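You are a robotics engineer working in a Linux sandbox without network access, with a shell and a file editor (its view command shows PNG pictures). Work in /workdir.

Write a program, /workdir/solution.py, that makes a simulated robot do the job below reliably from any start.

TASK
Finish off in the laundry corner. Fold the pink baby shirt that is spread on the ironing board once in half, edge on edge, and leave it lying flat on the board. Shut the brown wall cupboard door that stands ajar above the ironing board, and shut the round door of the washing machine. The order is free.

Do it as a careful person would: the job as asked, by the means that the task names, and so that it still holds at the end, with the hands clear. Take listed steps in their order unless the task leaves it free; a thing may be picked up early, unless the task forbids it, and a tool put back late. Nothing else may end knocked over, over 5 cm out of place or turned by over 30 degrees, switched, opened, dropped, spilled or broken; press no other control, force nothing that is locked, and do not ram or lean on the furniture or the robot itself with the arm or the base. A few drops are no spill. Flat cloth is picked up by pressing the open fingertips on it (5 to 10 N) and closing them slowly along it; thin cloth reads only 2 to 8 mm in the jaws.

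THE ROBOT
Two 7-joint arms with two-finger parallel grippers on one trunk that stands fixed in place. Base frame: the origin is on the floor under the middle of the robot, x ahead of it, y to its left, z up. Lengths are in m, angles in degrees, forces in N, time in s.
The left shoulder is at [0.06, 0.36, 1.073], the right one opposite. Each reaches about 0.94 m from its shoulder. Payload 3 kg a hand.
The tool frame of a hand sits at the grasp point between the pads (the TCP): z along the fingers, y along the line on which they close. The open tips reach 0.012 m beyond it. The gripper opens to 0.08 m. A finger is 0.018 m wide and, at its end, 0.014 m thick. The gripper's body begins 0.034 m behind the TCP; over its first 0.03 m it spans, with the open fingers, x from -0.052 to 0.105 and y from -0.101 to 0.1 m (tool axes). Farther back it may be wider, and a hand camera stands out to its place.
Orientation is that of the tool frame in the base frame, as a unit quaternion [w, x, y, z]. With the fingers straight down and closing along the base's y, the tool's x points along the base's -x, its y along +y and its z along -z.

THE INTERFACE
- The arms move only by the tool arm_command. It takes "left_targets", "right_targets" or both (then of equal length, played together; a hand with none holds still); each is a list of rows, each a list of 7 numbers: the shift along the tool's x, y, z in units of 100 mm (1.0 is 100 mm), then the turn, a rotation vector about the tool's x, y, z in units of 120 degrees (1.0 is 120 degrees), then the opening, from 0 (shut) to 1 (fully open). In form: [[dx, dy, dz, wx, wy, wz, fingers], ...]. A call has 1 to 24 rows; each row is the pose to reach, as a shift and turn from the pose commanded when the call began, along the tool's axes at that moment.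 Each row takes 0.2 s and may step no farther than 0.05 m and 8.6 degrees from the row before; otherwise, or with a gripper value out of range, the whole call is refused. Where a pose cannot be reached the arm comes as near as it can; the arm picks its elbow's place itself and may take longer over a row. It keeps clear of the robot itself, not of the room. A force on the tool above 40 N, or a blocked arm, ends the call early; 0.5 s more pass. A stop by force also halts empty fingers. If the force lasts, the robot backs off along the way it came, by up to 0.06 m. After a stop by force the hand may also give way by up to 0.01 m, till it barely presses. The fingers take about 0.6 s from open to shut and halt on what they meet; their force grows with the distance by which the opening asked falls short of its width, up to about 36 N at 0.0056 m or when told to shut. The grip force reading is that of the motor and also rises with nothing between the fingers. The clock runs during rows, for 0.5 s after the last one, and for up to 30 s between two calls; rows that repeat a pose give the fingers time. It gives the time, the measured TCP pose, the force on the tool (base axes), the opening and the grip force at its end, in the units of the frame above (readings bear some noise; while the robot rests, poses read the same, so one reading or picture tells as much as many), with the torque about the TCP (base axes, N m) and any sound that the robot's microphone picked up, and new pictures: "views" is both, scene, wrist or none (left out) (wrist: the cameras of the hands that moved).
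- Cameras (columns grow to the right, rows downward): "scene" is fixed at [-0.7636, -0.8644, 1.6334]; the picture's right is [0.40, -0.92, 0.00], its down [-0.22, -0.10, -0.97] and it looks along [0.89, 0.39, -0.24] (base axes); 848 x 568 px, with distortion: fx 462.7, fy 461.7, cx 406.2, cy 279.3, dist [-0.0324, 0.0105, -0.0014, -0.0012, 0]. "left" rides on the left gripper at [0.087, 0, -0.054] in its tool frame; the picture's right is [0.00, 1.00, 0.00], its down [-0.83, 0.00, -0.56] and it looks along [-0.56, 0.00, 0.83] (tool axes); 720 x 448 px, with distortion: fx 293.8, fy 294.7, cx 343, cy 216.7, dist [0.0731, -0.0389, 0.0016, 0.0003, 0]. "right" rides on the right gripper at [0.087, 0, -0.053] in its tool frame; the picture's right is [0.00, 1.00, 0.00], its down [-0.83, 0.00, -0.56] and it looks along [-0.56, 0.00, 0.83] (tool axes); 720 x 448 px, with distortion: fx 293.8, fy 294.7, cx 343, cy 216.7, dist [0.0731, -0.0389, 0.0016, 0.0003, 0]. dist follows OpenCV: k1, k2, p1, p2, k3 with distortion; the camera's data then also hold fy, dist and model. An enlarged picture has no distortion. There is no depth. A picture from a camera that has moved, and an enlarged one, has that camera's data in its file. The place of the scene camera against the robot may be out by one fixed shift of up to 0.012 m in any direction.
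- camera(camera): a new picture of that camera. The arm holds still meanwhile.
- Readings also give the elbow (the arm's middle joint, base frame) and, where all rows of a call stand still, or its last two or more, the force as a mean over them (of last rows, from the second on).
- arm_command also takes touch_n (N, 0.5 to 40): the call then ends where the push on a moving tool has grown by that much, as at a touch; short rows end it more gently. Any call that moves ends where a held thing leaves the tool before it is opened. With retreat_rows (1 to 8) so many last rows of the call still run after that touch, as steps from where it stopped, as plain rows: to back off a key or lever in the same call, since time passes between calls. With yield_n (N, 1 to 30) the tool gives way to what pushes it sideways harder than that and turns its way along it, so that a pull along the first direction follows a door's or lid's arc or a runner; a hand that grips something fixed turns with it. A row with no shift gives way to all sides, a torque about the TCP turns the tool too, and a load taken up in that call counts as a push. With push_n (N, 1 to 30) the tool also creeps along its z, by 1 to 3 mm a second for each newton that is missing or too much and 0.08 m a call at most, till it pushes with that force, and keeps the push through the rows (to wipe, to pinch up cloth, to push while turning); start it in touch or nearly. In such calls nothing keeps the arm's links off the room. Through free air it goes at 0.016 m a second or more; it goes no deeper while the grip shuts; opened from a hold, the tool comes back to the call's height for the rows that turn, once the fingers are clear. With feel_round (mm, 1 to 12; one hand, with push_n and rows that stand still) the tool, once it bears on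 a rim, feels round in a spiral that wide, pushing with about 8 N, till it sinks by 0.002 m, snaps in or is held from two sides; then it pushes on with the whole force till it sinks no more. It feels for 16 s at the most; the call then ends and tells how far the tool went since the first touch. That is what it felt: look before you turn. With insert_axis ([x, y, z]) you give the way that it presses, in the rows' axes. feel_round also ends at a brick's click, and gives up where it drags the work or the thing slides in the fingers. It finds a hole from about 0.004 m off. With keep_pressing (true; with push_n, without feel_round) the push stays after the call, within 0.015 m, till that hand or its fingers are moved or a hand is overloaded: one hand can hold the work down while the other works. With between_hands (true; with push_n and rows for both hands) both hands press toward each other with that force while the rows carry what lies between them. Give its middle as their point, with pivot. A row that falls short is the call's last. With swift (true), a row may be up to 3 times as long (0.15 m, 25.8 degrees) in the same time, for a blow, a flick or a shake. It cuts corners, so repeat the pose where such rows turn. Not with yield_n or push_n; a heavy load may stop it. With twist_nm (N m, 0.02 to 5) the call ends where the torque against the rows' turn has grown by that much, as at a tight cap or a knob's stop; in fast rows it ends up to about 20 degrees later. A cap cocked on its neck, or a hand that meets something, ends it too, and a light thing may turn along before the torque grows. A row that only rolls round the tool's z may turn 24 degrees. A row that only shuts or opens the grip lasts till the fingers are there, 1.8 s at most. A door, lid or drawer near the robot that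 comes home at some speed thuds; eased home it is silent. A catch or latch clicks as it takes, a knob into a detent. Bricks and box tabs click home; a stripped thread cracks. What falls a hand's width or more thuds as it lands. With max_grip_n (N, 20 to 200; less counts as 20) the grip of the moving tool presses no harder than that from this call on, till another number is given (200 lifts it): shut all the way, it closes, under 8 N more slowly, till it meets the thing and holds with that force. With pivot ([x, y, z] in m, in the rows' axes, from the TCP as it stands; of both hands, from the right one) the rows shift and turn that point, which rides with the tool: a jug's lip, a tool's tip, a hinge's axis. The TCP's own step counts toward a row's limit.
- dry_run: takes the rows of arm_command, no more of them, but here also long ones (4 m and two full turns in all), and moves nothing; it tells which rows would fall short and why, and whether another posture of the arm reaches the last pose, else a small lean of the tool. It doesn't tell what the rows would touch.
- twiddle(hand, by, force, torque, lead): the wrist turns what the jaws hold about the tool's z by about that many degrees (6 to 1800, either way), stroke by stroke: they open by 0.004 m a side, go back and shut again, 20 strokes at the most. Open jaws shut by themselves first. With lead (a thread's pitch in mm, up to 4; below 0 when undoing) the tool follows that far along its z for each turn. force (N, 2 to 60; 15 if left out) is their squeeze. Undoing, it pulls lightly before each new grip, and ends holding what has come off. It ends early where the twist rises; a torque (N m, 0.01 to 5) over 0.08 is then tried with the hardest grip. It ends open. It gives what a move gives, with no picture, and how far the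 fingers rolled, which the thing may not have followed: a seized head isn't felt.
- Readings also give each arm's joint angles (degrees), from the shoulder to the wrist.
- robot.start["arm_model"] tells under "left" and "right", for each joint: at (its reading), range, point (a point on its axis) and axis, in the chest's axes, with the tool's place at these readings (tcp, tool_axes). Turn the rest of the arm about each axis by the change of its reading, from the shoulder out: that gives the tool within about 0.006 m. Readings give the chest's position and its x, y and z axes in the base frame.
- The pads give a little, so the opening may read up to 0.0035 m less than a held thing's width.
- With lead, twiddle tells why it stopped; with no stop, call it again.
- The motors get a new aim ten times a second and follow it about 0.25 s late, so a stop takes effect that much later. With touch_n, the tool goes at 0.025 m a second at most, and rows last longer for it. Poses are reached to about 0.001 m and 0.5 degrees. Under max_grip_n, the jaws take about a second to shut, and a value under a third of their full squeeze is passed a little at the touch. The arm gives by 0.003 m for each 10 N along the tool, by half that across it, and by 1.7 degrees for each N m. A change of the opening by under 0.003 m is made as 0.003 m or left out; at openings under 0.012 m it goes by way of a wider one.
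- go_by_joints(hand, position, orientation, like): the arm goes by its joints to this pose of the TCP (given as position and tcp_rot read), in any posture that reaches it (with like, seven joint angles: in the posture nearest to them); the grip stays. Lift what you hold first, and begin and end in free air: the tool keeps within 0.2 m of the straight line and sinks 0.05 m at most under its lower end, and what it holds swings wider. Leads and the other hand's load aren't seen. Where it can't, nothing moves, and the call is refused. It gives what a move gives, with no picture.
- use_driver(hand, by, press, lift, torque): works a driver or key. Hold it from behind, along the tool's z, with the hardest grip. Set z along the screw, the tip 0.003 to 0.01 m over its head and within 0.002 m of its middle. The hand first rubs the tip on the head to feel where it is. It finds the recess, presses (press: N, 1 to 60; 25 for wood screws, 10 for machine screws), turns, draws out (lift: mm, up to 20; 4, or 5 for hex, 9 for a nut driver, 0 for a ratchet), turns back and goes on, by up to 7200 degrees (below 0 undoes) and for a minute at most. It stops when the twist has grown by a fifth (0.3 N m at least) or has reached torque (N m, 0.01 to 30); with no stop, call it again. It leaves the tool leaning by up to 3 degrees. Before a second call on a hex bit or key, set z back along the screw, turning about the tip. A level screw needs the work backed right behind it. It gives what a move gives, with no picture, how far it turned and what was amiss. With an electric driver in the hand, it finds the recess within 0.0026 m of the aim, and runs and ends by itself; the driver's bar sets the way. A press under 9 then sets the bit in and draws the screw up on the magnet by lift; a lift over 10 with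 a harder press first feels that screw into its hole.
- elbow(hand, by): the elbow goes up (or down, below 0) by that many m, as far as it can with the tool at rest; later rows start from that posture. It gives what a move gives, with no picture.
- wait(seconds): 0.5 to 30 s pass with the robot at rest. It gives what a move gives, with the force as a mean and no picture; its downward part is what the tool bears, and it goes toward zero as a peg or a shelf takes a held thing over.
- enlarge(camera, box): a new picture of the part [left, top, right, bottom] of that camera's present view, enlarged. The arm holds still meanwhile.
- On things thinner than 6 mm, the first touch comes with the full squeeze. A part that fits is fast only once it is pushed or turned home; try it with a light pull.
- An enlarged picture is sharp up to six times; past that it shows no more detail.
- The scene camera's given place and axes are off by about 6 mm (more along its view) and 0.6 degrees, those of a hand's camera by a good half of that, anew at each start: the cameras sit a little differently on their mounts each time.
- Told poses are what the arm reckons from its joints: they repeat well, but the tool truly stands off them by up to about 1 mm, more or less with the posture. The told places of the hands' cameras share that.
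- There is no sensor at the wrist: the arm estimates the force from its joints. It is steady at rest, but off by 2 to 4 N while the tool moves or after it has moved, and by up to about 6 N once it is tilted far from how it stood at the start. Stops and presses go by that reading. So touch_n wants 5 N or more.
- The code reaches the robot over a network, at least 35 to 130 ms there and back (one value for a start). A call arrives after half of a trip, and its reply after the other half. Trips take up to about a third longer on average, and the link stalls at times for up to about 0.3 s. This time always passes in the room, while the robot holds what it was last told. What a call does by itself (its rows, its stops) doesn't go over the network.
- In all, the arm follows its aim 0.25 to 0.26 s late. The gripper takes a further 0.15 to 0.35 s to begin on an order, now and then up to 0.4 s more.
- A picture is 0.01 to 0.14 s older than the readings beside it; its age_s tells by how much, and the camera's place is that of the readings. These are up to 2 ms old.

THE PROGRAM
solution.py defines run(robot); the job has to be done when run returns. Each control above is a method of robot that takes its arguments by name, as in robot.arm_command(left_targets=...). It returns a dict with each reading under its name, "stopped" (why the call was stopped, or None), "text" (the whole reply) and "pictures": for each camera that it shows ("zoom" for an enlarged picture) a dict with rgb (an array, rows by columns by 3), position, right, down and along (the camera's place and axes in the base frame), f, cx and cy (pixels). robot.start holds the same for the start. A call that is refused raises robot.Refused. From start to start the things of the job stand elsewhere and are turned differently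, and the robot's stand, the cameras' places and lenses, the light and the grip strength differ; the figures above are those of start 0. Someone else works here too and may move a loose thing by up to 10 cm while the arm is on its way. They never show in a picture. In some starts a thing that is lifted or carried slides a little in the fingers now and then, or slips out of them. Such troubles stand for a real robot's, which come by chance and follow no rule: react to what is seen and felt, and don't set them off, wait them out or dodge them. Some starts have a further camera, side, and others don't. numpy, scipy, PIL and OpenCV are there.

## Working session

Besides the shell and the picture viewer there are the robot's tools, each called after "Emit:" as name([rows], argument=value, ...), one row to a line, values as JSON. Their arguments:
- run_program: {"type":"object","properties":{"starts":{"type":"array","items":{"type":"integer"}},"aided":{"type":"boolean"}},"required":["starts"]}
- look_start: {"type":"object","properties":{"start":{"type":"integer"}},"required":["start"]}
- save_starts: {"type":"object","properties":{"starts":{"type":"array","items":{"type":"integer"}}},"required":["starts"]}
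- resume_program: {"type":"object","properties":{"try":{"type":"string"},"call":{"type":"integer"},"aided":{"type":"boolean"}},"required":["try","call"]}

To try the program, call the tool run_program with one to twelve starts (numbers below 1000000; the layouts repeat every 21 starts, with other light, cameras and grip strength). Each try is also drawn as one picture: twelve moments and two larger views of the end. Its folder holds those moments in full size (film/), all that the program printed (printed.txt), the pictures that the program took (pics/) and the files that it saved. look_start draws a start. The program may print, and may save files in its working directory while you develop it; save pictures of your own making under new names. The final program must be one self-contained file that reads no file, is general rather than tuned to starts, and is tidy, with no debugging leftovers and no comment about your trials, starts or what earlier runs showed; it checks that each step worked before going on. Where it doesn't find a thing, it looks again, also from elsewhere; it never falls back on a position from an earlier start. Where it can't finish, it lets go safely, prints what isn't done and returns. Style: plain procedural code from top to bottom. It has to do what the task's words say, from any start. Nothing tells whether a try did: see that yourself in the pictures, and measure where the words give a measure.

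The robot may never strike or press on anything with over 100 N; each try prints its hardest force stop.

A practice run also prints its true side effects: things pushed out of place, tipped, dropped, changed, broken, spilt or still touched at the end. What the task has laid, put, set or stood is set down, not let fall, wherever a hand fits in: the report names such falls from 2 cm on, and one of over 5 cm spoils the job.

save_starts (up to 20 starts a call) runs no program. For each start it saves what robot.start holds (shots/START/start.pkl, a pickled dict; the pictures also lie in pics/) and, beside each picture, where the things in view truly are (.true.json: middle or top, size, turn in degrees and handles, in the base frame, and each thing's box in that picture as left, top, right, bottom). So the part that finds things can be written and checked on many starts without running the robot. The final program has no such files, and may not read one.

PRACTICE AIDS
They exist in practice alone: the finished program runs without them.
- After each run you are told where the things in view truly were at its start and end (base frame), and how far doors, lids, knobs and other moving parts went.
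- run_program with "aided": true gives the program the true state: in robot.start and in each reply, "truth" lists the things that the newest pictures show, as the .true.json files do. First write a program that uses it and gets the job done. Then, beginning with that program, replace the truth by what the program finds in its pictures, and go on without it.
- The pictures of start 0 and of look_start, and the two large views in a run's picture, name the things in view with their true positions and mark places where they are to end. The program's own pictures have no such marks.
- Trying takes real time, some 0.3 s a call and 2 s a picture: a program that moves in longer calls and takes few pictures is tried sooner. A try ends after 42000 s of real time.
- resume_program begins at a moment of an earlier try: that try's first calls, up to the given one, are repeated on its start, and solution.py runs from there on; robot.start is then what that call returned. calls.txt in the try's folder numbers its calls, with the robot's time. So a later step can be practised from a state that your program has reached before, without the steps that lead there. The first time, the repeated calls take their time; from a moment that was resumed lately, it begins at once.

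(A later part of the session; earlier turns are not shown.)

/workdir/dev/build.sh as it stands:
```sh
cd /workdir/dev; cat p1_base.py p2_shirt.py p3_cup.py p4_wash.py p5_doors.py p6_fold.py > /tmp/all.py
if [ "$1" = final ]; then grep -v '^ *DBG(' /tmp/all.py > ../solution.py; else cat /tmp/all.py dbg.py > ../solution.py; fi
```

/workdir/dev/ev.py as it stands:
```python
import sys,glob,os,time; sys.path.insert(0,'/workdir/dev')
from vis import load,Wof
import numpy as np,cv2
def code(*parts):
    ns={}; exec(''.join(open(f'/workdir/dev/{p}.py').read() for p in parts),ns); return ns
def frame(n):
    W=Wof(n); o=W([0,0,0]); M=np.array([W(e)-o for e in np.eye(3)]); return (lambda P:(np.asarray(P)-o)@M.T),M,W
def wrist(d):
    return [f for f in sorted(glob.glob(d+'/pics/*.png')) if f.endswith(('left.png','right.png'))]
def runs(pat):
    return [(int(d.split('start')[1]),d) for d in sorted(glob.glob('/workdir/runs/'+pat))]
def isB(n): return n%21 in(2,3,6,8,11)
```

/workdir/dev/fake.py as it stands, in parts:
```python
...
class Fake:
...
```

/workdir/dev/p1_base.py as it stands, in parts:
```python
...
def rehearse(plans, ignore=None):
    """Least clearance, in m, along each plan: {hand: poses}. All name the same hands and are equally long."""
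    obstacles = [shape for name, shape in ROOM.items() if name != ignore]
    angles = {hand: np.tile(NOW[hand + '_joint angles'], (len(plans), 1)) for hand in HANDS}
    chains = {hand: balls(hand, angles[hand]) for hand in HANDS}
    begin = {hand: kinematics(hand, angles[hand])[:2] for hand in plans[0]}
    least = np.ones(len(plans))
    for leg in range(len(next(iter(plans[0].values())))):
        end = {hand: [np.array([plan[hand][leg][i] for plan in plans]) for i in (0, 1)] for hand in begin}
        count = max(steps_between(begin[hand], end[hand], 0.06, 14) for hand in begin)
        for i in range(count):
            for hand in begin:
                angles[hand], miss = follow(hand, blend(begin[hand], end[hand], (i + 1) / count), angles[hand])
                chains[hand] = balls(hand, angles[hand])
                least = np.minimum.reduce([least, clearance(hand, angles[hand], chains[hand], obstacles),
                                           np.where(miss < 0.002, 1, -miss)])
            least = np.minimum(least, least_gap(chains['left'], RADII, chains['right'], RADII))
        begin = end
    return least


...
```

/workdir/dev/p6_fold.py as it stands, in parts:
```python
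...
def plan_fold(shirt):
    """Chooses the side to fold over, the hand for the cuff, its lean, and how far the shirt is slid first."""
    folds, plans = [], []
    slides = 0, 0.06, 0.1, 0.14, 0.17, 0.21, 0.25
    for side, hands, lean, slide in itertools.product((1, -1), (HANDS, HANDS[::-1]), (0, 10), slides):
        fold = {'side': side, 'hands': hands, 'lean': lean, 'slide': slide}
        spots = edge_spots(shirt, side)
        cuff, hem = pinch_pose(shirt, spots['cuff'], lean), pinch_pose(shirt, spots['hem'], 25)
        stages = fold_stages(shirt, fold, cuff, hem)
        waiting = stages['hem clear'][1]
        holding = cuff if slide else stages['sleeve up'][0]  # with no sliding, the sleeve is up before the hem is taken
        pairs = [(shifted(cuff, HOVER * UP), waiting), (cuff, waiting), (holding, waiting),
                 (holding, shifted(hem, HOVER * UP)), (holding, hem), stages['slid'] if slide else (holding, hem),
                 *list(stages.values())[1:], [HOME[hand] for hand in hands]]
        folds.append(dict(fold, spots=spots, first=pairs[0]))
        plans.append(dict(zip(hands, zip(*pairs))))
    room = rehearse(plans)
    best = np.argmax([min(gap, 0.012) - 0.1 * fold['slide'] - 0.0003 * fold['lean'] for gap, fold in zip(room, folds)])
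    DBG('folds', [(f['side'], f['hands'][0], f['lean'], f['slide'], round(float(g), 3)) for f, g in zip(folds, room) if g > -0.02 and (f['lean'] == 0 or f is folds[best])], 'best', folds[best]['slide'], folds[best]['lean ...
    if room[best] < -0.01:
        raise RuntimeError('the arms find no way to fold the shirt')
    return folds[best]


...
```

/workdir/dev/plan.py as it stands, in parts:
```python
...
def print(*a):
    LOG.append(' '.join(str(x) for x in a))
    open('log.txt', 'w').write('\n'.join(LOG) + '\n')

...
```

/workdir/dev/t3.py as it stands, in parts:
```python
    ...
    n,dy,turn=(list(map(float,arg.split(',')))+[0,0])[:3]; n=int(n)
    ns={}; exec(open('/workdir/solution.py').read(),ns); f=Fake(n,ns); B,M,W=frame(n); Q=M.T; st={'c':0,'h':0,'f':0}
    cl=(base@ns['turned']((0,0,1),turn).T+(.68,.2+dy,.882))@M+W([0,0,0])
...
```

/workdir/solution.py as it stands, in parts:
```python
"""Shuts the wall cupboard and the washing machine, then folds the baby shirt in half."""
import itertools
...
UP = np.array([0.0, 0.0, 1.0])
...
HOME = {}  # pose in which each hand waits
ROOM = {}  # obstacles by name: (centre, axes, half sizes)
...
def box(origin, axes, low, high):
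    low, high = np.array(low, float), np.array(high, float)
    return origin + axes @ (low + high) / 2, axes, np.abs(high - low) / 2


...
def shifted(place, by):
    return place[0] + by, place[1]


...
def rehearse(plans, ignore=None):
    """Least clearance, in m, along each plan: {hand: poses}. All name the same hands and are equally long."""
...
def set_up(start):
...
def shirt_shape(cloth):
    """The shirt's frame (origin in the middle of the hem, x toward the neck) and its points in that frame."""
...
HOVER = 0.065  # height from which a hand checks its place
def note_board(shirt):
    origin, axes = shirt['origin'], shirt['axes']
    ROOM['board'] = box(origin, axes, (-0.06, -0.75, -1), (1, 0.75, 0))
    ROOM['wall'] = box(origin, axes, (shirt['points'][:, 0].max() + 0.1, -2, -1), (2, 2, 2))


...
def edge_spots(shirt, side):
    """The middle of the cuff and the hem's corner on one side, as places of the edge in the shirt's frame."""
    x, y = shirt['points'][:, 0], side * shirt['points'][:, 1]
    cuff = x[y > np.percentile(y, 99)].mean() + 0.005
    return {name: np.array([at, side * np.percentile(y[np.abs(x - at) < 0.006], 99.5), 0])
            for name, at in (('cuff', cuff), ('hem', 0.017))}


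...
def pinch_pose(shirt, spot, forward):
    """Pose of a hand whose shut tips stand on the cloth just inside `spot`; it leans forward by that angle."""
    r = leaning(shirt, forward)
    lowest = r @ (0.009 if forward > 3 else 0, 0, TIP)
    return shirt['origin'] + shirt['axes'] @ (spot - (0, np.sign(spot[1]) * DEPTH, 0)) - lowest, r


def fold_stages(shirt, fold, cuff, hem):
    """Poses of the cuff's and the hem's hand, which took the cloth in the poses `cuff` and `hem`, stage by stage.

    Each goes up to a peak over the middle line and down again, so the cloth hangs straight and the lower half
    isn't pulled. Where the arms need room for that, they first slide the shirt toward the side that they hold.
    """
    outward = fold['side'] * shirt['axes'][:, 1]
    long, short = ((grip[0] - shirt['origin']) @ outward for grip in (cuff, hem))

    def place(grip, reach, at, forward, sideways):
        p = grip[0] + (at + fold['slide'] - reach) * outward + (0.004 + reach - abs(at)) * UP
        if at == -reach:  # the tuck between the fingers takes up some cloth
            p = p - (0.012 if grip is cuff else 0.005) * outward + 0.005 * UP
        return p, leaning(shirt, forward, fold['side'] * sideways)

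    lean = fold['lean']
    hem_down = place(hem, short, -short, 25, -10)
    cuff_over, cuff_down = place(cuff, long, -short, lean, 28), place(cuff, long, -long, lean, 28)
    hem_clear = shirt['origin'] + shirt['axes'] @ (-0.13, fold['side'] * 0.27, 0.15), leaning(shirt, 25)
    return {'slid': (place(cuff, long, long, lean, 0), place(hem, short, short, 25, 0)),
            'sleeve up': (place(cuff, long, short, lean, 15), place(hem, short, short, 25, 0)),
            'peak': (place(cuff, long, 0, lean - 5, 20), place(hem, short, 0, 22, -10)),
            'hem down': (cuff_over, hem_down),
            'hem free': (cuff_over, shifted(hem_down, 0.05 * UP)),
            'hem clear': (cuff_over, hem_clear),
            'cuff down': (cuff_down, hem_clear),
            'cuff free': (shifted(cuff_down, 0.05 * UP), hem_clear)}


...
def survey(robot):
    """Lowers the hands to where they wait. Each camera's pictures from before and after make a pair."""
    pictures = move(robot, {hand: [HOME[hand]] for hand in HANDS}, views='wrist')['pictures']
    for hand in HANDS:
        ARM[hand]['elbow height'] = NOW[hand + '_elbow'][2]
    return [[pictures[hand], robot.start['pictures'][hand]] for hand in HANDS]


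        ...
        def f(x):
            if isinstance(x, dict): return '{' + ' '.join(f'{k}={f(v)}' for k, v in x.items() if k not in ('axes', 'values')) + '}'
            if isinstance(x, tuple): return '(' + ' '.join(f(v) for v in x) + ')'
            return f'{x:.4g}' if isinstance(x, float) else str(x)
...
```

```bash
cd /workdir/dev; cat > t5.py <<'EOF'
# fold margins leg by leg
import sys,time; sys.path.insert(0,'/workdir/dev')
from fake import *
from ev import frame,cv2
half=[(.52,.13),(.73,.13),(.678,.275),(.751,.283),(.82,.13),(.84,.045),(.825,0)]
poly=np.array(half+[(x,-y) for x,y in half[-2::-1]]); im=np.zeros((300,500),np.uint8); cv2.fillPoly(im,[np.round((poly+(0,.3))/.002).astype(np.int32)],1)
yy,xx=np.nonzero(im); base=np.c_[xx*.002-.68,yy*.002-.3,0*xx]
n=int(sys.argv[1]); ns={}; exec(open('/workdir/solution.py').read(),ns); f=Fake(n,ns); B,M,W=frame(n)
globals().update({k:v for k,v in ns.items() if not k.startswith('__')}); set_up(f.start); survey(f)
ROOM['cupboard']=box(W([.646,.471,1.512]),M.T,(-0.04,-1.5,0),(0.5,1.5,1))
for dy in eval(sys.argv[2]):
    shirt=shirt_shape((base+(.68,.2+dy,.882))@M+W([0,0,0])); note_board(shirt)
    for side,hands,lean,slide in eval(sys.argv[3]):
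        fold=dict(side=side,hands=hands,lean=lean,slide=slide); spots=edge_spots(shirt,side)
        cuff, hem = pinch_pose(shirt, spots['cuff'], lean), pinch_pose(shirt, spots['hem'], 25)
        stages = fold_stages(shirt, fold, cuff, hem); waiting = stages['hem clear'][1]; holding = cuff if slide else stages['sleeve up'][0]
        pairs = [(shifted(cuff, HOVER * UP), waiting), (cuff, waiting), (holding, waiting),(holding, shifted(hem, HOVER * UP)), (holding, hem), stages['slid'] if slide else (holding, hem),*list(stages.values())[1:], [HOME[hand] for hand in hands]]
        print(dy,side,hands[0],lean,slide,[int(1000*rehearse([dict(zip(hands,zip(*pairs[:k])))])[0]) for k in range(1,len(pairs)+1)])
EOF
cd /tmp/w; python3 /workdir/dev/t5.py 2 '(0.01,0,-.02,-.05,-.1)' '[(-1,HANDS,l,0) for l in (0,10,20,30)]'; python3 /workdir/dev/t5.py 2 '(-.05,-.1)' '[(s,h,l,sl) for s,h in ((-1,HANDS[::-1]),(1,HANDS[::-1]),(1,HANDS)) for l in (10,) for sl in (0,.1)]'
```

```text
0.01 -1 left 0 0 [80, 73, 73, 68, 43, 43, 43, 43, 43, 43, 43, 43, 43, 43]
0.01 -1 left 10 0 [80, 61, 61, 46, 43, 43, 43, 43, 43, 43, 43, 43, 43, 43]
0.01 -1 left 20 0 [69, 45, 45, 17, 17, 17, 17, 17, 17, 17, 17, 17, 17, 17]
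0.01 -1 left 30 0 [52, 28, 28, -21, -21, -21, -21, -21, -21, -21, -21, -21, -21, -21]
0 -1 left 0 0 [75, 73, 73, 70, 43, 43, 43, 43, 43, 43, 43, 43, 43, 43]
0 -1 left 10 0 [75, 61, 61, 47, 43, 43, 43, 43, 43, 43, 43, 43, 43, 43]
0 -1 left 20 0 [69, 45, 45, 17, 17, 17, 17, 17, 17, 17, 17, 17, 17, 17]
0 -1 left 30 0 [53, 28, 28, -20, -20, -20, -20, -20, -20, -20, -20, -20, -20, -20]
-0.02 -1 left 0 0 [42, 42, 42, 42, 42, 42, 42, 42, 42, 42, 42, 42, 42, 42]
-0.02 -1 left 10 0 [65, 61, 61, 50, 43, 43, 43, 43, 43, 43, 43, 43, 43, 43]
-0.02 -1 left 20 0 [65, 45, 45, 16, 16, 16, 16, 16, 16, 16, 16, 16, 16, 16]
-0.02 -1 left 30 0 [55, 28, 28, -18, -18, -18, -18, -18, -18, -18, -18, -18, -18, -18]
-0.05 -1 left 0 0 [-14, -21, -535, -540, -540, -540, -540, -586, -586, -586, -586, -586, -586, -621]
-0.05 -1 left 10 0 [50, 50, 50, 50, 43, 43, 43, 43, 43, 43, -2, -2, -2, -2]
-0.05 -1 left 20 0 [50, 45, 45, 17, 17, 17, 17, 17, 17, 17, -2, -2, -2, -2]
-0.05 -1 left 30 0 [50, 28, 28, -14, -14, -14, -14, -14, -14, -14, -14, -14, -14, -14]
-0.1 -1 left 0 0 [-35, -35, -493, -529, -529, -529, -529, -580, -580, -580, -580, -580, -580, -623]
-0.1 -1 left 10 0 [-55, -55, -553, -574, -575, -575, -575, -650, -650, -650, -650, -650, -650, -650]
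-0.1 -1 left 20 0 [29, 29, 29, 19, 19, 19, 19, 19, 19, 19, 19, 19, 19, 19]
-0.1 -1 left 30 0 [29, 28, 28, -6, -6, -6, -6, -6, -6, -6, -6, -6, -6, -6]
-0.05 -1 right 10 0 [7, -7, -75, -75, -75, -75, -75, -104, -151, -151, -151, -249, -249, -249]
-0.05 -1 right 10 0.1 [7, -7, -7, -7, -7, -7, -7, -58, -89, -89, -105, -181, -181, -606]
-0.05 1 right 10 0 [-183, -183, -183, -183, -183, -183, -183, -183, -533, -582, -599, -599, -599, -600]
-0.05 1 right 10 0.1 [-183, -183, -183, -183, -183, -249, -249, -249, -249, -452, -559, -559, -559, -600]
-0.05 1 left 10 0 [-82, -82, -82, -395, -395, -395, -395, -446, -448, -480, -502, -502, -502, -502]
-0.05 1 left 10 0.1 [-82, -82, -82, -408, -408, -408, -408, -408, -408, -437, -468, -468, -468, -468]
-0.1 -1 right 10 0 [-16, -36, -92, -92, -92, -92, -92, -92, -116, -116, -116, -211, -211, -211]
-0.1 -1 right 10 0.1 [-16, -36, -36, -36, -36, -36, -36, -36, -56, -56, -96, -146, -146, -146]
-0.1 1 right 10 0 [-150, -150, -150, -150, -150, -150, -150, -150, -150, -150, -150, -150, -150, -150]
-0.1 1 right 10 0.1 [-150, -150, -150, -150, -150, -215, -215, -215, -455, -527, -580, -580, -580, -600]
-0.1 1 left 10 0 [-31, -54, -54, -54, -54, -54, -54, -54, -54, -54, -92, -92, -92, -98]
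-0.1 1 left 10 0.1 [-31, -54, -54, -54, -54, -54, -54, -54, -54, -54, -85, -114, -114, -114]
```

```bash
cd /workdir/dev; sed -i 's/np.where(miss < 0.002, 1, -miss)/np.where(miss < 0.004, 1, -miss)/' p1_base.py; sed -i 's/(HANDS, HANDS\[::-1\]), (0, 10), slides)/(HANDS, HANDS[::-1]), (0, 10, 20), slides)/' p6_fold.py; sh build.sh; cd /tmp/w; python3 /workdir/dev/t3.py 0 2 2,-.1,0 2,-.05,8 2,-.05,-8 2>&1 | cut -c1-250; awk 'length>120 && !/DBG/{print NR": "length}' /workdir/solution.py
```

```text
== 0 sim 141.4 cpu 11.9 arm gap 0.01 [['right', '0.034'], ['left', '0.0585']]
    [96] folds [(1, 'right', 0, 0.1, -0.014), (1, 'right', 0, 0.14, 0.011), (1, 'right', 0, 0.17, 0.032), (1, 'right', 0, 0.21, -0.004)] best 0.14 0 0.0108
== 2 sim 158.9 cpu 14.2 arm gap 0.058 [['left', '0.034'], ['left', '0.01812']]
    [117] folds [(-1, 'left', 0, 0, 0.043)] best 0 0 0.04312
elbow left 0.01 [29.4, -33.4, -24.7, 138.2, -13.9, 73.1, 12.5]
== 2,-.1,0 sim 161.0 cpu 15.0 arm gap 0.022 [['left', '0.034'], ['left', '0.02024']]
    [119] folds [(-1, 'left', 20, 0, 0.017)] best 0 20 0.01695
== 2,-.05,8 sim 161.7 cpu 14.8 arm gap 0.023 [['left', '0.034'], ['left', '0.0188']]
    [120] folds [(-1, 'left', 20, 0, 0.017)] best 0 20 0.01713
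Trouble: the arms find no way to fold the shirt
Trouble: the arms find no way to fold the shirt
Trouble: the arms find no way to fold the shirt
Not done: folding the shirt
== 2,-.05,-8 sim 128.9 cpu 17.3 arm gap 0.286 [['left', '0.034'], ['left', '0.0188']]
    [129] folds [] best 0.06 0 -0.09014
942: 131
```

Emit:
run_program(starts=[160,161,162,163,164,165,166,167,149,150,153,155])

```text
start 160: the program ran to its end; ended at 160 s after 62 calls; force stops 1, the hardest at 40 N; side effects: none; picture: runs/010_start160/film.png
truly, at the start (base frame, m): mending cupboard left door middle [0.397, -0.411, 1.774], turned to 25.0 degrees (shut 0.0, open 100.0); washing machine door middle [0.745, 0.337, 0.442], turned to 30.0 degrees (shut 0.0, open 130.0); pink baby shirt middle [0.418, -0.56, 0.88], its own corners [[0.389, -0.347, 0.882], [0.205, -0.53, 0.881], [0.26, -0.801, 0.882], [0.66, -0.402, 0.882]], 100% lying open; ironing board top top [0.362, -0.599, 0.879], turned -135.0 degrees; green clothes peg middle [0.522, -0.55, 1.525], turned -134.0 degrees; yellow clothes peg middle [0.556, -0.514, 1.525], turned -134.0 degrees; green clothes peg middle [0.54, -0.534, 1.525], turned -139.0 degrees; yellow clothes peg middle [0.572, -0.5, 1.525], turned -137.0 degrees; blue clothes peg middle [0.591, -0.485, 1.525], turned -133.0 degrees; blue clothes peg middle [0.604, -0.464, 1.525], turned -137.0 degrees; red clothes peg middle [0.624, -0.451, 1.525], turned -132.0 degrees; red clothes peg middle [0.641, -0.431, 1.525], turned -135.0 degrees; green clothes peg middle [0.586, -0.586, 1.525], turned -133.0 degrees; green clothes peg middle [0.569, -0.603, 1.525], turned -135.0 degrees; yellow clothes peg middle [0.609, -0.567, 1.525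], turned -131.0 degrees; yellow clothes peg middle [0.625, -0.548, 1.525], turned -133.0 degrees
truly, at the end (base frame, m): mending cupboard left door middle [0.446, -0.48, 1.774], turned to 0.0 degrees (shut 0.0, open 100.0); washing machine door middle [0.811, 0.232, 0.442], turned to 0.0 degrees (shut 0.0, open 130.0); pink baby shirt middle [0.438, -0.537, 0.883], its own corners [[0.312, -0.43, 0.898], [0.298, -0.437, 0.883], [0.356, -0.709, 0.882], [0.357, -0.7, 0.89]], 56% lying open; ironing board top top [0.362, -0.599, 0.879], turned -135.0 degrees; washing machine program dial middle [0.811, 0.243, 0.776], turned to 0.0 degrees (shut 0.0, open 315.0)
truly, parts that move: mending cupboard left door turns from 0 (shut) to 100 (open) degrees: 25 at the start, 0 to 25 on the way, 0 at the end; washing machine door turns from 0 (shut) to 130 (open) degrees: 30 at the start, -0 to 30 on the way, 0 at the end; washing machine program dial turns from 0 (shut) to 315 (open) degrees: 0 at the start, 0 to 0 on the way, 0 at the end; washing machine power button slides from 0 (shut) to 2 (open) mm: -0 at the start, -0 to -0 on the way, -0 at the end; washing machine drum turns from 0 (shut) to 120 (open) degrees: 0 at the start, 0 to 0 on the way, 0 at the end; washing machine soap drawer slides from 0 (shut) to 200 (open) mm: 0 at the start, 0 to 0 on the way, 0 at the end

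start 161: the program ran to its end; ended at 169 s after 62 calls; force stops 1, the hardest at 40 N; side effects: none; picture: runs/010_start161/film.png
truly, at the start (base frame, m): mending cupboard left door middle [0.397, -0.411, 1.774], turned to 25.0 degrees (shut 0.0, open 100.0); washing machine door middle [0.745, 0.337, 0.442], turned to 30.0 degrees (shut 0.0, open 130.0); pink baby shirt middle [0.418, -0.56, 0.88], its own corners [[0.389, -0.347, 0.882], [0.205, -0.53, 0.881], [0.26, -0.801, 0.882], [0.66, -0.402, 0.882]], 100% lying open; ironing board top top [0.362, -0.599, 0.879], turned -135.0 degrees; green clothes peg middle [0.522, -0.55, 1.525], turned -134.0 degrees; yellow clothes peg middle [0.556, -0.514, 1.525], turned -134.0 degrees; green clothes peg middle [0.54, -0.534, 1.525], turned -139.0 degrees; yellow clothes peg middle [0.572, -0.5, 1.525], turned -137.0 degrees; blue clothes peg middle [0.591, -0.485, 1.525], turned -133.0 degrees; blue clothes peg middle [0.604, -0.464, 1.525], turned -137.0 degrees; red clothes peg middle [0.624, -0.451, 1.525], turned -132.0 degrees; green clothes peg middle [0.586, -0.586, 1.525], turned -133.0 degrees; green clothes peg middle [0.569, -0.603, 1.525], turned -135.0 degrees; yellow clothes peg middle [0.609, -0.567, 1.525], turned -131.0 degrees; yellow clothes peg middle [0.625, -0.548, 1.525], turned -133.0 degrees; blue clothes peg middle [0.64, -0.537, 1.525], turned -133.0 degrees
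truly, at the end (base frame, m): mending cupboard left door middle [0.446, -0.48, 1.774], turned to 0.0 degrees (shut 0.0, open 100.0); washing machine door middle [0.811, 0.232, 0.442], turned to 0.0 degrees (shut 0.0, open 130.0); pink baby shirt middle [0.441, -0.541, 0.883], its own corners [[0.31, -0.433, 0.897], [0.302, -0.441, 0.88], [0.365, -0.711, 0.882], [0.355, -0.703, 0.89]], 55% lying open; ironing board top top [0.362, -0.599, 0.879], turned -135.0 degrees; washing machine program dial middle [0.811, 0.243, 0.776], turned to 0.0 degrees (shut 0.0, open 315.0)
truly, parts that move: mending cupboard left door turns from 0 (shut) to 100 (open) degrees: 25 at the start, 0 to 25 on the way, 0 at the end; washing machine door turns from 0 (shut) to 130 (open) degrees: 30 at the start, 0 to 30 on the way, 0 at the end; washing machine program dial turns from 0 (shut) to 315 (open) degrees: 0 at the start, 0 to 0 on the way, 0 at the end; washing machine power button slides from 0 (shut) to 2 (open) mm: -0 at the start, -0 to -0 on the way, -0 at the end; washing machine soap drawer slides from 0 (shut) to 200 (open) mm: 0 at the start, 0 to 0 on the way, 0 at the end; washing machine drum turns from 0 (shut) to 120 (open) degrees: 0 at the start, 0 to 0 on the way, 0 at the end

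start 162: the program ran to its end; ended at 166 s after 62 calls; force stops 1, the hardest at 40 N; side effects: none; picture: runs/010_start162/film.png
truly, at the start (base frame, m): mending cupboard left door middle [0.397, -0.411, 1.774], turned to 25.0 degrees (shut 0.0, open 100.0); washing machine door middle [0.745, 0.337, 0.442], turned to 30.0 degrees (shut 0.0, open 130.0); pink baby shirt middle [0.418, -0.56, 0.88], its own corners [[0.389, -0.347, 0.882], [0.205, -0.53, 0.881], [0.26, -0.801, 0.882], [0.66, -0.402, 0.882]], 100% lying open; ironing board top top [0.362, -0.599, 0.879], turned -135.0 degrees; green clothes peg middle [0.522, -0.55, 1.525], turned -134.0 degrees; yellow clothes peg middle [0.556, -0.514, 1.525], turned -134.0 degrees; green clothes peg middle [0.54, -0.534, 1.525], turned -139.0 degrees; yellow clothes peg middle [0.572, -0.5, 1.525], turned -137.0 degrees; blue clothes peg middle [0.591, -0.485, 1.525], turned -133.0 degrees; blue clothes peg middle [0.604, -0.464, 1.525], turned -137.0 degrees; red clothes peg middle [0.624, -0.451, 1.525], turned -132.0 degrees; red clothes peg middle [0.641, -0.431, 1.525], turned -135.0 degrees; green clothes peg middle [0.586, -0.586, 1.525], turned -133.0 degrees; green clothes peg middle [0.569, -0.603, 1.525], turned -135.0 degrees; yellow clothes peg middle [0.609, -0.567, 1.525], turned -131.0 degrees; yellow clothes peg middle [0.625, -0.548, 1.525], turned -133.0 degrees
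truly, at the end (base frame, m): mending cupboard left door middle [0.446, -0.48, 1.774], turned to 0.0 degrees (shut 0.0, open 100.0); washing machine door middle [0.811, 0.232, 0.442], turned to 0.0 degrees (shut 0.0, open 130.0); pink baby shirt middle [0.434, -0.537, 0.883], its own corners [[0.313, -0.432, 0.9], [0.298, -0.431, 0.883], [0.349, -0.705, 0.882], [0.352, -0.7, 0.891]], 55% lying open; ironing board top top [0.362, -0.599, 0.879], turned -135.0 degrees; washing machine program dial middle [0.811, 0.243, 0.776], turned to 0.0 degrees (shut 0.0, open 315.0)
truly, parts that move: mending cupboard left door turns from 0 (shut) to 100 (open) degrees: 25 at the start, 0 to 25 on the way, 0 at the end; washing machine door turns from 0 (shut) to 130 (open) degrees: 30 at the start, -0 to 30 on the way, 0 at the end; washing machine program dial turns from 0 (shut) to 315 (open) degrees: 0 at the start, 0 to 0 on the way, 0 at the end; washing machine power button slides from 0 (shut) to 2 (open) mm: -0 at the start, -0 to -0 on the way, -0 at the end; washing machine drum turns from 0 (shut) to 120 (open) degrees: 0 at the start, 0 to 0 on the way, 0 at the end; washing machine soap drawer slides from 0 (shut) to 200 (open) mm: 0 at the start, 0 to 0 on the way, 0 at the end

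start 163: the program ran to its end; ended at 166 s after 63 calls; force stops 1, the hardest at 40 N; side effects: none; picture: runs/010_start163/film.png
truly, at the start (base frame, m): mending cupboard left door middle [0.397, -0.411, 1.774], turned to 25.0 degrees (shut 0.0, open 100.0); washing machine door middle [0.745, 0.337, 0.442], turned to 30.0 degrees (shut 0.0, open 130.0); pink baby shirt middle [0.418, -0.56, 0.88], its own corners [[0.389, -0.347, 0.882], [0.205, -0.53, 0.881], [0.26, -0.801, 0.882], [0.66, -0.402, 0.882]], 100% lying open; ironing board top top [0.362, -0.599, 0.879], turned -135.0 degrees; green clothes peg middle [0.522, -0.55, 1.525], turned -134.0 degrees; yellow clothes peg middle [0.556, -0.514, 1.525], turned -134.0 degrees; green clothes peg middle [0.54, -0.534, 1.525], turned -139.0 degrees; yellow clothes peg middle [0.572, -0.5, 1.525], turned -137.0 degrees; tape roll middle [0.415, -0.654, 1.527], turned -132.0 degrees; green clothes peg middle [0.586, -0.586, 1.525], turned -133.0 degrees; green clothes peg middle [0.569, -0.603, 1.525], turned -135.0 degrees; yellow clothes peg middle [0.609, -0.567, 1.525], turned -131.0 degrees; yellow clothes peg middle [0.625, -0.548, 1.525], turned -133.0 degrees; blue clothes peg middle [0.64, -0.537, 1.525], turned -133.0 degrees; blue clothes peg middle [0.662, -0.517, 1.525], turned -135.0 degrees; red clothes peg middle [0.677, -0.504, 1.525], turned -132.0 degrees
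truly, at the end (base frame, m): mending cupboard left door middle [0.446, -0.48, 1.774], turned to 0.0 degrees (shut 0.0, open 100.0); washing machine door middle [0.811, 0.232, 0.442], turned to 0.0 degrees (shut 0.0, open 130.0); pink baby shirt middle [0.437, -0.538, 0.882], its own corners [[0.307, -0.433, 0.895], [0.3, -0.434, 0.88], [0.355, -0.706, 0.883], [0.354, -0.701, 0.891]], 54% lying open; ironing board top top [0.362, -0.599, 0.879], turned -135.0 degrees; washing machine program dial middle [0.811, 0.243, 0.776], turned to 0.0 degrees (shut 0.0, open 315.0)
truly, parts that move: mending cupboard left door turns from 0 (shut) to 100 (open) degrees: 25 at the start, 0 to 25 on the way, 0 at the end; washing machine door turns from 0 (shut) to 130 (open) degrees: 30 at the start, 0 to 30 on the way, 0 at the end; washing machine program dial turns from 0 (shut) to 315 (open) degrees: 0 at the start, 0 to 0 on the way, 0 at the end; washing machine power button slides from 0 (shut) to 2 (open) mm: -0 at the start, -0 to -0 on the way, -0 at the end; washing machine drum turns from 0 (shut) to 120 (open) degrees: 0 at the start, 0 to 0 on the way, 0 at the end; washing machine soap drawer slides from 0 (shut) to 200 (open) mm: 0 at the start, 0 to 0 on the way, 0 at the end

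start 164: the program ran to its end; ended at 163 s after 62 calls; force stops 1, the hardest at 40 N; side effects: none; picture: runs/010_start164/film.png
truly, at the start (base frame, m): mending cupboard left door middle [0.397, -0.411, 1.774], turned to 25.0 degrees (shut 0.0, open 100.0); washing machine door middle [0.745, 0.337, 0.442], turned to 30.0 degrees (shut 0.0, open 130.0); pink baby shirt middle [0.418, -0.56, 0.88], its own corners [[0.389, -0.347, 0.882], [0.205, -0.53, 0.881], [0.26, -0.801, 0.882], [0.66, -0.402, 0.882]], 100% lying open; ironing board top top [0.362, -0.599, 0.879], turned -135.0 degrees
truly, at the end (base frame, m): mending cupboard left door middle [0.446, -0.48, 1.774], turned to 0.0 degrees (shut 0.0, open 100.0); washing machine door middle [0.811, 0.232, 0.442], turned to 0.0 degrees (shut 0.0, open 130.0); pink baby shirt middle [0.439, -0.54, 0.882], its own corners [[0.306, -0.432, 0.892], [0.301, -0.438, 0.882], [0.359, -0.71, 0.883], [0.352, -0.698, 0.89]], 55% lying open; ironing board top top [0.362, -0.599, 0.879], turned -135.0 degrees; washing machine program dial middle [0.811, 0.243, 0.776], turned to 0.0 degrees (shut 0.0, open 315.0)
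truly, parts that move: mending cupboard left door turns from 0 (shut) to 100 (open) degrees: 25 at the start, 0 to 25 on the way, 0 at the end; washing machine door turns from 0 (shut) to 130 (open) degrees: 30 at the start, -0 to 30 on the way, 0 at the end; washing machine program dial turns from 0 (shut) to 315 (open) degrees: 0 at the start, 0 to 0 on the way, 0 at the end; mending cupboard right door turns from 0 (shut) to 100 (open) degrees: 0 at the start, 0 to 0 on the way, 0 at the end; washing machine power button slides from 0 (shut) to 2 (open) mm: -0 at the start, -0 to -0 on the way, -0 at the end; washing machine soap drawer slides from 0 (shut) to 200 (open) mm: 0 at the start, 0 to 0 on the way, 0 at the end; washing machine drum turns from 0 (shut) to 120 (open) degrees: 0 at the start, 0 to 0 on the way, 0 at the end

start 165: the program ran to its end; ended at 169 s after 64 calls; force stops 1, the hardest at 40 N; side effects: none; picture: runs/010_start165/film.png
truly, at the start (base frame, m): mending cupboard left door middle [0.397, -0.411, 1.774], turned to 25.0 degrees (shut 0.0, open 100.0); washing machine door middle [0.745, 0.337, 0.442], turned to 30.0 degrees (shut 0.0, open 130.0); pink baby shirt middle [0.418, -0.56, 0.88], its own corners [[0.389, -0.347, 0.882], [0.205, -0.53, 0.881], [0.26, -0.801, 0.882], [0.66, -0.402, 0.882]], 100% lying open; ironing board top top [0.362, -0.599, 0.879], turned -135.0 degrees; green clothes peg middle [0.522, -0.55, 1.525], turned -134.0 degrees; yellow clothes peg middle [0.556, -0.514, 1.525], turned -134.0 degrees; green clothes peg middle [0.54, -0.534, 1.525], turned -139.0 degrees; green clothes peg middle [0.586, -0.586, 1.525], turned -133.0 degrees; green clothes peg middle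 [0.569, -0.603, 1.525], turned -135.0 degrees
truly, at the end (base frame, m): mending cupboard left door middle [0.446, -0.48, 1.774], turned to 0.0 degrees (shut 0.0, open 100.0); washing machine door middle [0.811, 0.232, 0.442], turned to 0.0 degrees (shut 0.0, open 130.0); pink baby shirt middle [0.433, -0.536, 0.882], its own corners [[0.299, -0.438, 0.888], [0.298, -0.422, 0.88], [0.343, -0.699, 0.882], [0.355, -0.704, 0.889]], 56% lying open; ironing board top top [0.362, -0.599, 0.879], turned -135.0 degrees; washing machine program dial middle [0.811, 0.243, 0.776], turned to 0.0 degrees (shut 0.0, open 315.0)
truly, parts that move: mending cupboard left door turns from 0 (shut) to 100 (open) degrees: 25 at the start, 0 to 25 on the way, 0 at the end; washing machine door turns from 0 (shut) to 130 (open) degrees: 30 at the start, -0 to 30 on the way, 0 at the end; washing machine program dial turns from 0 (shut) to 315 (open) degrees: 0 at the start, 0 to 0 on the way, 0 at the end; mending cupboard right door turns from 0 (shut) to 100 (open) degrees: 0 at the start, 0 to 0 on the way, 0 at the end; washing machine power button slides from 0 (shut) to 2 (open) mm: -0 at the start, -0 to -0 on the way, -0 at the end; washing machine soap drawer slides from 0 (shut) to 200 (open) mm: 0 at the start, 0 to 0 on the way, 0 at the end; washing machine drum turns from 0 (shut) to 120 (open) degrees: 0 at the start, 0 to 0 on the way, 0 at the end

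start 166: the program ran to its end; ended at 162 s after 62 calls; force stops 1, the hardest at 40 N; side effects: none; picture: runs/010_start166/film.png
truly, at the start (base frame, m): mending cupboard left door middle [0.397, -0.411, 1.774], turned to 25.0 degrees (shut 0.0, open 100.0); washing machine door middle [0.745, 0.337, 0.442], turned to 30.0 degrees (shut 0.0, open 130.0); pink baby shirt middle [0.418, -0.56, 0.88], its own corners [[0.389, -0.347, 0.882], [0.205, -0.53, 0.881], [0.26, -0.801, 0.882], [0.66, -0.402, 0.882]], 100% lying open; ironing board top top [0.362, -0.599, 0.879], turned -135.0 degrees
truly, at the end (base frame, m): mending cupboard left door middle [0.446, -0.48, 1.774], turned to 0.0 degrees (shut 0.0, open 100.0); washing machine door middle [0.811, 0.232, 0.442], turned to 0.0 degrees (shut 0.0, open 130.0); pink baby shirt middle [0.435, -0.541, 0.883], its own corners [[0.298, -0.441, 0.889], [0.301, -0.434, 0.881], [0.355, -0.705, 0.882], [0.35, -0.706, 0.89]], 54% lying open; ironing board top top [0.362, -0.599, 0.879], turned -135.0 degrees; washing machine program dial middle [0.811, 0.243, 0.776], turned to 0.0 degrees (shut 0.0, open 315.0)
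truly, parts that move: mending cupboard left door turns from 0 (shut) to 100 (open) degrees: 25 at the start, 0 to 25 on the way, 0 at the end; washing machine door turns from 0 (shut) to 130 (open) degrees: 30 at the start, -0 to 30 on the way, 0 at the end; washing machine program dial turns from 0 (shut) to 315 (open) degrees: 0 at the start, 0 to 0 on the way, 0 at the end; mending cupboard right door turns from 0 (shut) to 100 (open) degrees: 0 at the start, 0 to 0 on the way, 0 at the end; washing machine power button slides from 0 (shut) to 2 (open) mm: -0 at the start, -0 to -0 on the way, -0 at the end; washing machine drum turns from 0 (shut) to 120 (open) degrees: 0 at the start, 0 to 0 on the way, 0 at the end; washing machine soap drawer slides from 0 (shut) to 200 (open) mm: 0 at the start, 0 to 0 on the way, 0 at the end

start 167: the program ran to its end; ended at 166 s after 61 calls; force stops 0; side effects: none; picture: runs/010_start167/film.png
truly, at the start (base frame, m): mending cupboard left door middle [0.397, -0.411, 1.774], turned to 25.0 degrees (shut 0.0, open 100.0); washing machine door middle [0.745, 0.337, 0.442], turned to 30.0 degrees (shut 0.0, open 130.0); pink baby shirt middle [0.418, -0.56, 0.88], its own corners [[0.389, -0.347, 0.882], [0.205, -0.53, 0.881], [0.26, -0.801, 0.882], [0.66, -0.402, 0.882]], 100% lying open; ironing board top top [0.362, -0.599, 0.879], turned -135.0 degrees; green clothes peg middle [0.522, -0.55, 1.525], turned -134.0 degrees; yellow clothes peg middle [0.556, -0.514, 1.525], turned -134.0 degrees; green clothes peg middle [0.54, -0.534, 1.525], turned -139.0 degrees; yellow clothes peg middle [0.572, -0.5, 1.525], turned -137.0 degrees; blue clothes peg middle [0.591, -0.485, 1.525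], turned -133.0 degrees; green clothes peg middle [0.586, -0.586, 1.525], turned -133.0 degrees; green clothes peg middle [0.569, -0.603, 1.525], turned -135.0 degrees; yellow clothes peg middle [0.609, -0.567, 1.525], turned -131.0 degrees; yellow clothes peg middle [0.625, -0.548, 1.525], turned -133.0 degrees; blue clothes peg middle [0.64, -0.537, 1.525], turned -133.0 degrees; blue clothes peg middle [0.662, -0.517, 1.525], turned -135.0 degrees; red clothes peg middle [0.677, -0.504, 1.525], turned -132.0 degrees
truly, at the end (base frame, m): mending cupboard left door middle [0.446, -0.48, 1.774], turned to 0.0 degrees (shut 0.0, open 100.0); washing machine door middle [0.811, 0.232, 0.442], turned to 0.0 degrees (shut 0.0, open 130.0); pink baby shirt middle [0.43, -0.543, 0.882], its own corners [[0.286, -0.453, 0.887], [0.298, -0.431, 0.881], [0.354, -0.701, 0.881], [0.342, -0.715, 0.887]], 58% lying open; ironing board top top [0.362, -0.599, 0.879], turned -135.0 degrees; washing machine program dial middle [0.811, 0.243, 0.776], turned to 0.0 degrees (shut 0.0, open 315.0)
truly, parts that move: mending cupboard left door turns from 0 (shut) to 100 (open) degrees: 25 at the start, 0 to 25 on the way, 0 at the end; washing machine door turns from 0 (shut) to 130 (open) degrees: 30 at the start, 0 to 30 on the way, 0 at the end; washing machine program dial turns from 0 (shut) to 315 (open) degrees: 0 at the start, 0 to 0 on the way, 0 at the end; washing machine power button slides from 0 (shut) to 2 (open) mm: -0 at the start, -0 to -0 on the way, -0 at the end; washing machine drum turns from 0 (shut) to 120 (open) degrees: 0 at the start, 0 to 0 on the way, 0 at the end; washing machine soap drawer slides from 0 (shut) to 200 (open) mm: 0 at the start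, 0 to 0 on the way, 0 at the end

start 149: the program ran to its end; ended at 199 s after 63 calls; force stops 0; side effects: none; picture: runs/010_start149/film.png
truly, at the start (base frame, m): mending cupboard left door middle [0.571, 0.29, 1.774], turned to 25.0 degrees (shut 0.0, open 100.0); washing machine door middle [0.289, 1.065, 0.442], turned to 30.0 degrees (shut 0.0, open 130.0); pink baby shirt middle [0.692, 0.2, 0.88], its own corners [[0.52, 0.33, 0.882], [0.52, 0.07, 0.881], [0.751, -0.083, 0.882], [0.751, 0.483, 0.882]], 100% lying open; ironing board top top [0.68, 0.132, 0.879], turned -90.0 degrees
truly, at the end (base frame, m): mending cupboard left door middle [0.655, 0.275, 1.774], turned to 0.0 degrees (shut 0.0, open 100.0); washing machine door middle [0.409, 1.038, 0.442], turned to 0.0 degrees (shut 0.0, open 130.0); pink baby shirt middle [0.689, 0.308, 0.882], its own corners [[0.519, 0.328, 0.88], [0.517, 0.332, 0.889], [0.748, 0.488, 0.888], [0.752, 0.48, 0.881]], 55% lying open; ironing board top top [0.68, 0.132, 0.879], turned -90.0 degrees
truly, parts that move: mending cupboard left door turns from 0 (shut) to 100 (open) degrees: 25 at the start, 0 to 25 on the way, 0 at the end; washing machine door turns from 0 (shut) to 130 (open) degrees: 30 at the start, 0 to 30 on the way, 0 at the end; mending cupboard right door turns from 0 (shut) to 100 (open) degrees: 0 at the start, 0 to 0 on the way, 0 at the end; washing machine program dial turns from 0 (shut) to 315 (open) degrees: 0 at the start, 0 to 0 on the way, 0 at the end; washing machine power button slides from 0 (shut) to 2 (open) mm: -0 at the start, -0 to -0 on the way, -0 at the end; washing machine soap drawer slides from 0 (shut) to 200 (open) mm: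 0 at the start, 0 to 0 on the way, 0 at the end; washing machine drum turns from 0 (shut) to 120 (open) degrees: 0 at the start, 0 to 0 on the way, 0 at the end

start 150: the program ran to its end; ended at 245 s after 50 calls; force stops 0; side effects: none; picture: runs/010_start150/film.png
truly, at the start (base frame, m): mending cupboard left door middle [0.571, 0.29, 1.774], turned to 25.0 degrees (shut 0.0, open 100.0); washing machine door middle [0.289, 1.065, 0.442], turned to 30.0 degrees (shut 0.0, open 130.0); pink baby shirt middle [0.692, 0.2, 0.88], its own corners [[0.52, 0.33, 0.882], [0.52, 0.07, 0.881], [0.751, -0.083, 0.882], [0.751, 0.483, 0.882]], 100% lying open; ironing board top top [0.68, 0.132, 0.879], turned -90.0 degrees
truly, at the end (base frame, m): mending cupboard left door middle [0.655, 0.275, 1.774], turned to 0.0 degrees (shut 0.0, open 100.0); washing machine door middle [0.289, 1.065, 0.442], turned to 30.0 degrees (shut 0.0, open 130.0); pink baby shirt middle [0.692, 0.2, 0.88], its own corners [[0.52, 0.33, 0.882], [0.52, 0.07, 0.881], [0.751, -0.083, 0.882], [0.751, 0.483, 0.882]], 100% lying open; ironing board top top [0.68, 0.132, 0.879], turned -90.0 degrees
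truly, parts that move: mending cupboard left door turns from 0 (shut) to 100 (open) degrees: 25 at the start, 0 to 25 on the way, 0 at the end; washing machine door turns from 0 (shut) to 130 (open) degrees: 30 at the start, 30 to 30 on the way, 30 at the end; mending cupboard right door turns from 0 (shut) to 100 (open) degrees: 0 at the start, 0 to 0 on the way, 0 at the end; washing machine start button slides from 0 (shut) to 2 (open) mm: -0 at the start, -0 to -0 on the way, -0 at the end; washing machine power button slides from 0 (shut) to 2 (open) mm: -0 at the start, -0 to -0 on the way, -0 at the end
Trouble: no arm gets at the door
Trouble: no arm gets at the door
Trouble: the washing machine is not in sight
Not done: shutting the washing machine
Trouble: the arms find no way to fold the shirt
Trouble: the arms find no way to fold the shirt
Trouble: the arms find no way to fold the shirt
Not done: folding the shirt

start 153: the program ran to its end; ended at 195 s after 63 calls; force stops 0; side effects: none; picture: runs/010_start153/film.png
truly, at the start (base frame, m): mending cupboard left door middle [0.571, 0.29, 1.774], turned to 25.0 degrees (shut 0.0, open 100.0); washing machine door middle [0.289, 1.065, 0.442], turned to 30.0 degrees (shut 0.0, open 130.0); pink baby shirt middle [0.692, 0.2, 0.88], its own corners [[0.52, 0.33, 0.882], [0.52, 0.07, 0.881], [0.751, -0.083, 0.882], [0.751, 0.483, 0.882]], 100% lying open; ironing board top top [0.68, 0.132, 0.879], turned -90.0 degrees
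truly, at the end (base frame, m): mending cupboard left door middle [0.655, 0.275, 1.774], turned to 0.0 degrees (shut 0.0, open 100.0); washing machine door middle [0.409, 1.038, 0.442], turned to 0.0 degrees (shut 0.0, open 130.0); pink baby shirt middle [0.689, 0.304, 0.882], its own corners [[0.518, 0.326, 0.88], [0.517, 0.319, 0.895], [0.747, 0.48, 0.889], [0.752, 0.48, 0.882]], 54% lying open; ironing board top top [0.68, 0.132, 0.879], turned -90.0 degrees
truly, parts that move: mending cupboard left door turns from 0 (shut) to 100 (open) degrees: 25 at the start, 0 to 25 on the way, 0 at the end; washing machine door turns from 0 (shut) to 130 (open) degrees: 30 at the start, 0 to 30 on the way, 0 at the end; mending cupboard right door turns from 0 (shut) to 100 (open) degrees: 0 at the start, 0 to 0 on the way, 0 at the end; washing machine program dial turns from 0 (shut) to 315 (open) degrees: 0 at the start, 0 to 0 on the way, 0 at the end; washing machine power button slides from 0 (shut) to 2 (open) mm: -0 at the start, -0 to -0 on the way, -0 at the end; washing machine drum turns from 0 (shut) to 120 (open) degrees: 0 at the start, 0 to 0 on the way, 0 at the end; washing machine soap drawer slides from 0 (shut) to 200 (open) mm: 0 at the start, 0 to 0 on the way, 0 at the end

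start 155: the program ran to its end; ended at 191 s after 64 calls; force stops 1, the hardest at 40 N; side effects: none; picture: runs/010_start155/film.png
truly, at the start (base frame, m): mending cupboard left door middle [0.571, 0.29, 1.774], turned to 25.0 degrees (shut 0.0, open 100.0); washing machine door middle [0.289, 1.065, 0.442], turned to 30.0 degrees (shut 0.0, open 130.0); pink baby shirt middle [0.692, 0.2, 0.88], its own corners [[0.52, 0.33, 0.882], [0.52, 0.07, 0.881], [0.751, -0.083, 0.882], [0.751, 0.483, 0.882]], 100% lying open; ironing board top top [0.68, 0.132, 0.879], turned -90.0 degrees; yellow clothes peg middle [0.756, 0.33, 1.525], turned -89.0 degrees; blue clothes peg middle [0.756, 0.399, 1.525], turned -92.0 degrees; yellow clothes peg middle [0.758, 0.35, 1.525], turned -92.0 degrees; blue clothes peg middle [0.761, 0.375, 1.525], turned -88.0 degrees; green clothes peg middle [0.759, 0.305, 1.525], turned -94.0 degrees; red clothes peg middle [0.76, 0.422, 1.525], turned -87.0 degrees; green clothes peg middle [0.758, 0.28, 1.525], turned -89.0 degrees; red clothes peg middle [0.758, 0.448, 1.525], turned -90.0 degrees; blue clothes peg middle [0.834, 0.402, 1.525], turned -90.0 degrees; red clothes peg middle [0.835, 0.423, 1.525], turned -87.0 degrees; red clothes peg middle [0.831, 0.447, 1.525], turned -92.0 degrees
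truly, at the end (base frame, m): mending cupboard left door middle [0.655, 0.275, 1.774], turned to 0.0 degrees (shut 0.0, open 100.0); washing machine door middle [0.409, 1.038, 0.442], turned to 0.0 degrees (shut 0.0, open 130.0); pink baby shirt middle [0.69, 0.31, 0.883], its own corners [[0.519, 0.33, 0.88], [0.52, 0.34, 0.888], [0.749, 0.488, 0.889], [0.752, 0.481, 0.881]], 54% lying open; ironing board top top [0.68, 0.132, 0.879], turned -90.0 degrees
truly, parts that move: mending cupboard left door turns from 0 (shut) to 100 (open) degrees: 25 at the start, 0 to 25 on the way, 0 at the end; washing machine door turns from 0 (shut) to 130 (open) degrees: 30 at the start, -0 to 30 on the way, 0 at the end; washing machine program dial turns from 0 (shut) to 315 (open) degrees: 0 at the start, 0 to 0 on the way, 0 at the end; washing machine power button slides from 0 (shut) to 2 (open) mm: -0 at the start, -0 to -0 on the way, -0 at the end; washing machine drum turns from 0 (shut) to 120 (open) degrees: 0 at the start, 0 to 0 on the way, 0 at the end; washing machine soap drawer slides from 0 (shut) to 200 (open) mm: 0 at the start, 0 to 0 on the way, 0 at the end
```

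```bash
cd /workdir; cut -c1-200 runs/010_start150/log.txt | grep -v pushing; cut -c1-40 runs/010_start150/calls.txt | sed -n '12,50p' | tr '\n' ';'; ls runs/010_start150/pics | grep png | tr '\n' ' '
```

```text
[11] cupboard {origin=[0.643 0.463 1.506] angle=24.58 side=-1 width=0.3837}
[11] push left 0.034 24.58 [0.643 0.463 1.506]
[47] cupboard {origin=[0.643 0.214 1.508] angle=0}
[47] drum score 0.3139
[47] drum score 0.2816
[69] drum score 0.8076
[69] drum {centre=[0.404 1.026 0.469] heading=-0.01132 radius=0.1632}
[90] drum {centre=[0.418 1.034 0.443] heading=0.002784 radius=0.1704}
[90] hatch score 0.8771
[90] hatch {origin=[0.365 1.275 0.443] side=-1 angle=29.57 reach=0.2404 radius=0.1694}
[90] push left 0.002261 29.57 [0.365 1.275 0.443]
[90] drum score 0.3139
[90] drum score 0.2816
[114] drum score 0.8015
[114] drum {centre=[0.405 1.027 0.466] heading=-0.01033 radius=0.1641}
[136] drum {centre=[0.418 1.035 0.443] heading=0.003114 radius=0.1702}
[136] hatch score 0.881
[136] hatch {origin=[0.368 1.275 0.443] side=-1 angle=29.66 reach=0.2402 radius=0.1705}
[136] push left -0.01503 29.66 [0.368 1.275 0.443]
[136] drum score 0.3139
[136] drum score 0.2816
[161] drum score 0.4527
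[175] drum score 0.4332
[192] drum score 0.535
[208] drum score 0.5309
[223] shirt ([0.521 0.195 0.888] 0.0003228 25952)
[223] folds [] best 0.17 20 -0.1052
[234] shirt ([0.52  0.197 0.888] 0.0002322 25799)
[234] folds [] best 0.25 20 -0.09116
[245] shirt ([0.521 0.195 0.89 ] 0.0003251 25593)
[245] folds [] best 0.17 20 -0.1058
12 42.7 s arm_command;13 44.3 s arm_command;14 47.4 s arm_command;15 63.4 s arm_command;16 65.0 s arm_command;17 69.3 s arm_command;18 82.9 s arm_command;19 84.5 s arm_command;20 89.5 s arm_command;21 106.4 s arm_command;22 108.0 s arm_command;23 112.3 s arm_command;24 113.5 s elbow;25 127.0 s arm_command;26 128.6 s arm_command;27 133.9 s arm_command;28 135.6 s elbow;29 154.8 s arm_command;30 156.4 s arm_command;31 160.8 s arm_command;32 170.2 s arm_command;33 171.8 s arm_command;34 174.6 s arm_command;35 185.3 s arm_command;36 186.9 s arm_command;37 190.3 s arm_command;38 191.8 s elbow;39 202.4 s arm_command;40 204.1 s arm_command;41 208.2 s arm_command;42 218.4 s arm_command;43 220.0 s arm_command;44 223.0 s arm_command;45 228.6 s arm_command;46 230.3 s arm_command;47 234.3 s arm_command;48 240.5 s arm_command;49 242.1 s arm_command;50 245.1 s arm_command;000_left.png 000_right.png 000_scene.png 001_left.png 001_right.png 002_left.png 004_left.png 017_left.png 018_left.png 021_left.png 023_left.png 026_left.png 028_left.png 031_left.png 033_left.png 037_left.png 039_left.png 043_right.png 045_right.png 047_right.png 049_right.png 051_left.png 053_left.png 056_right.png 058_right.png 060_right.png 062_right.png 064_right.png 065_right.png 068_right.png 069_right.png 
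```

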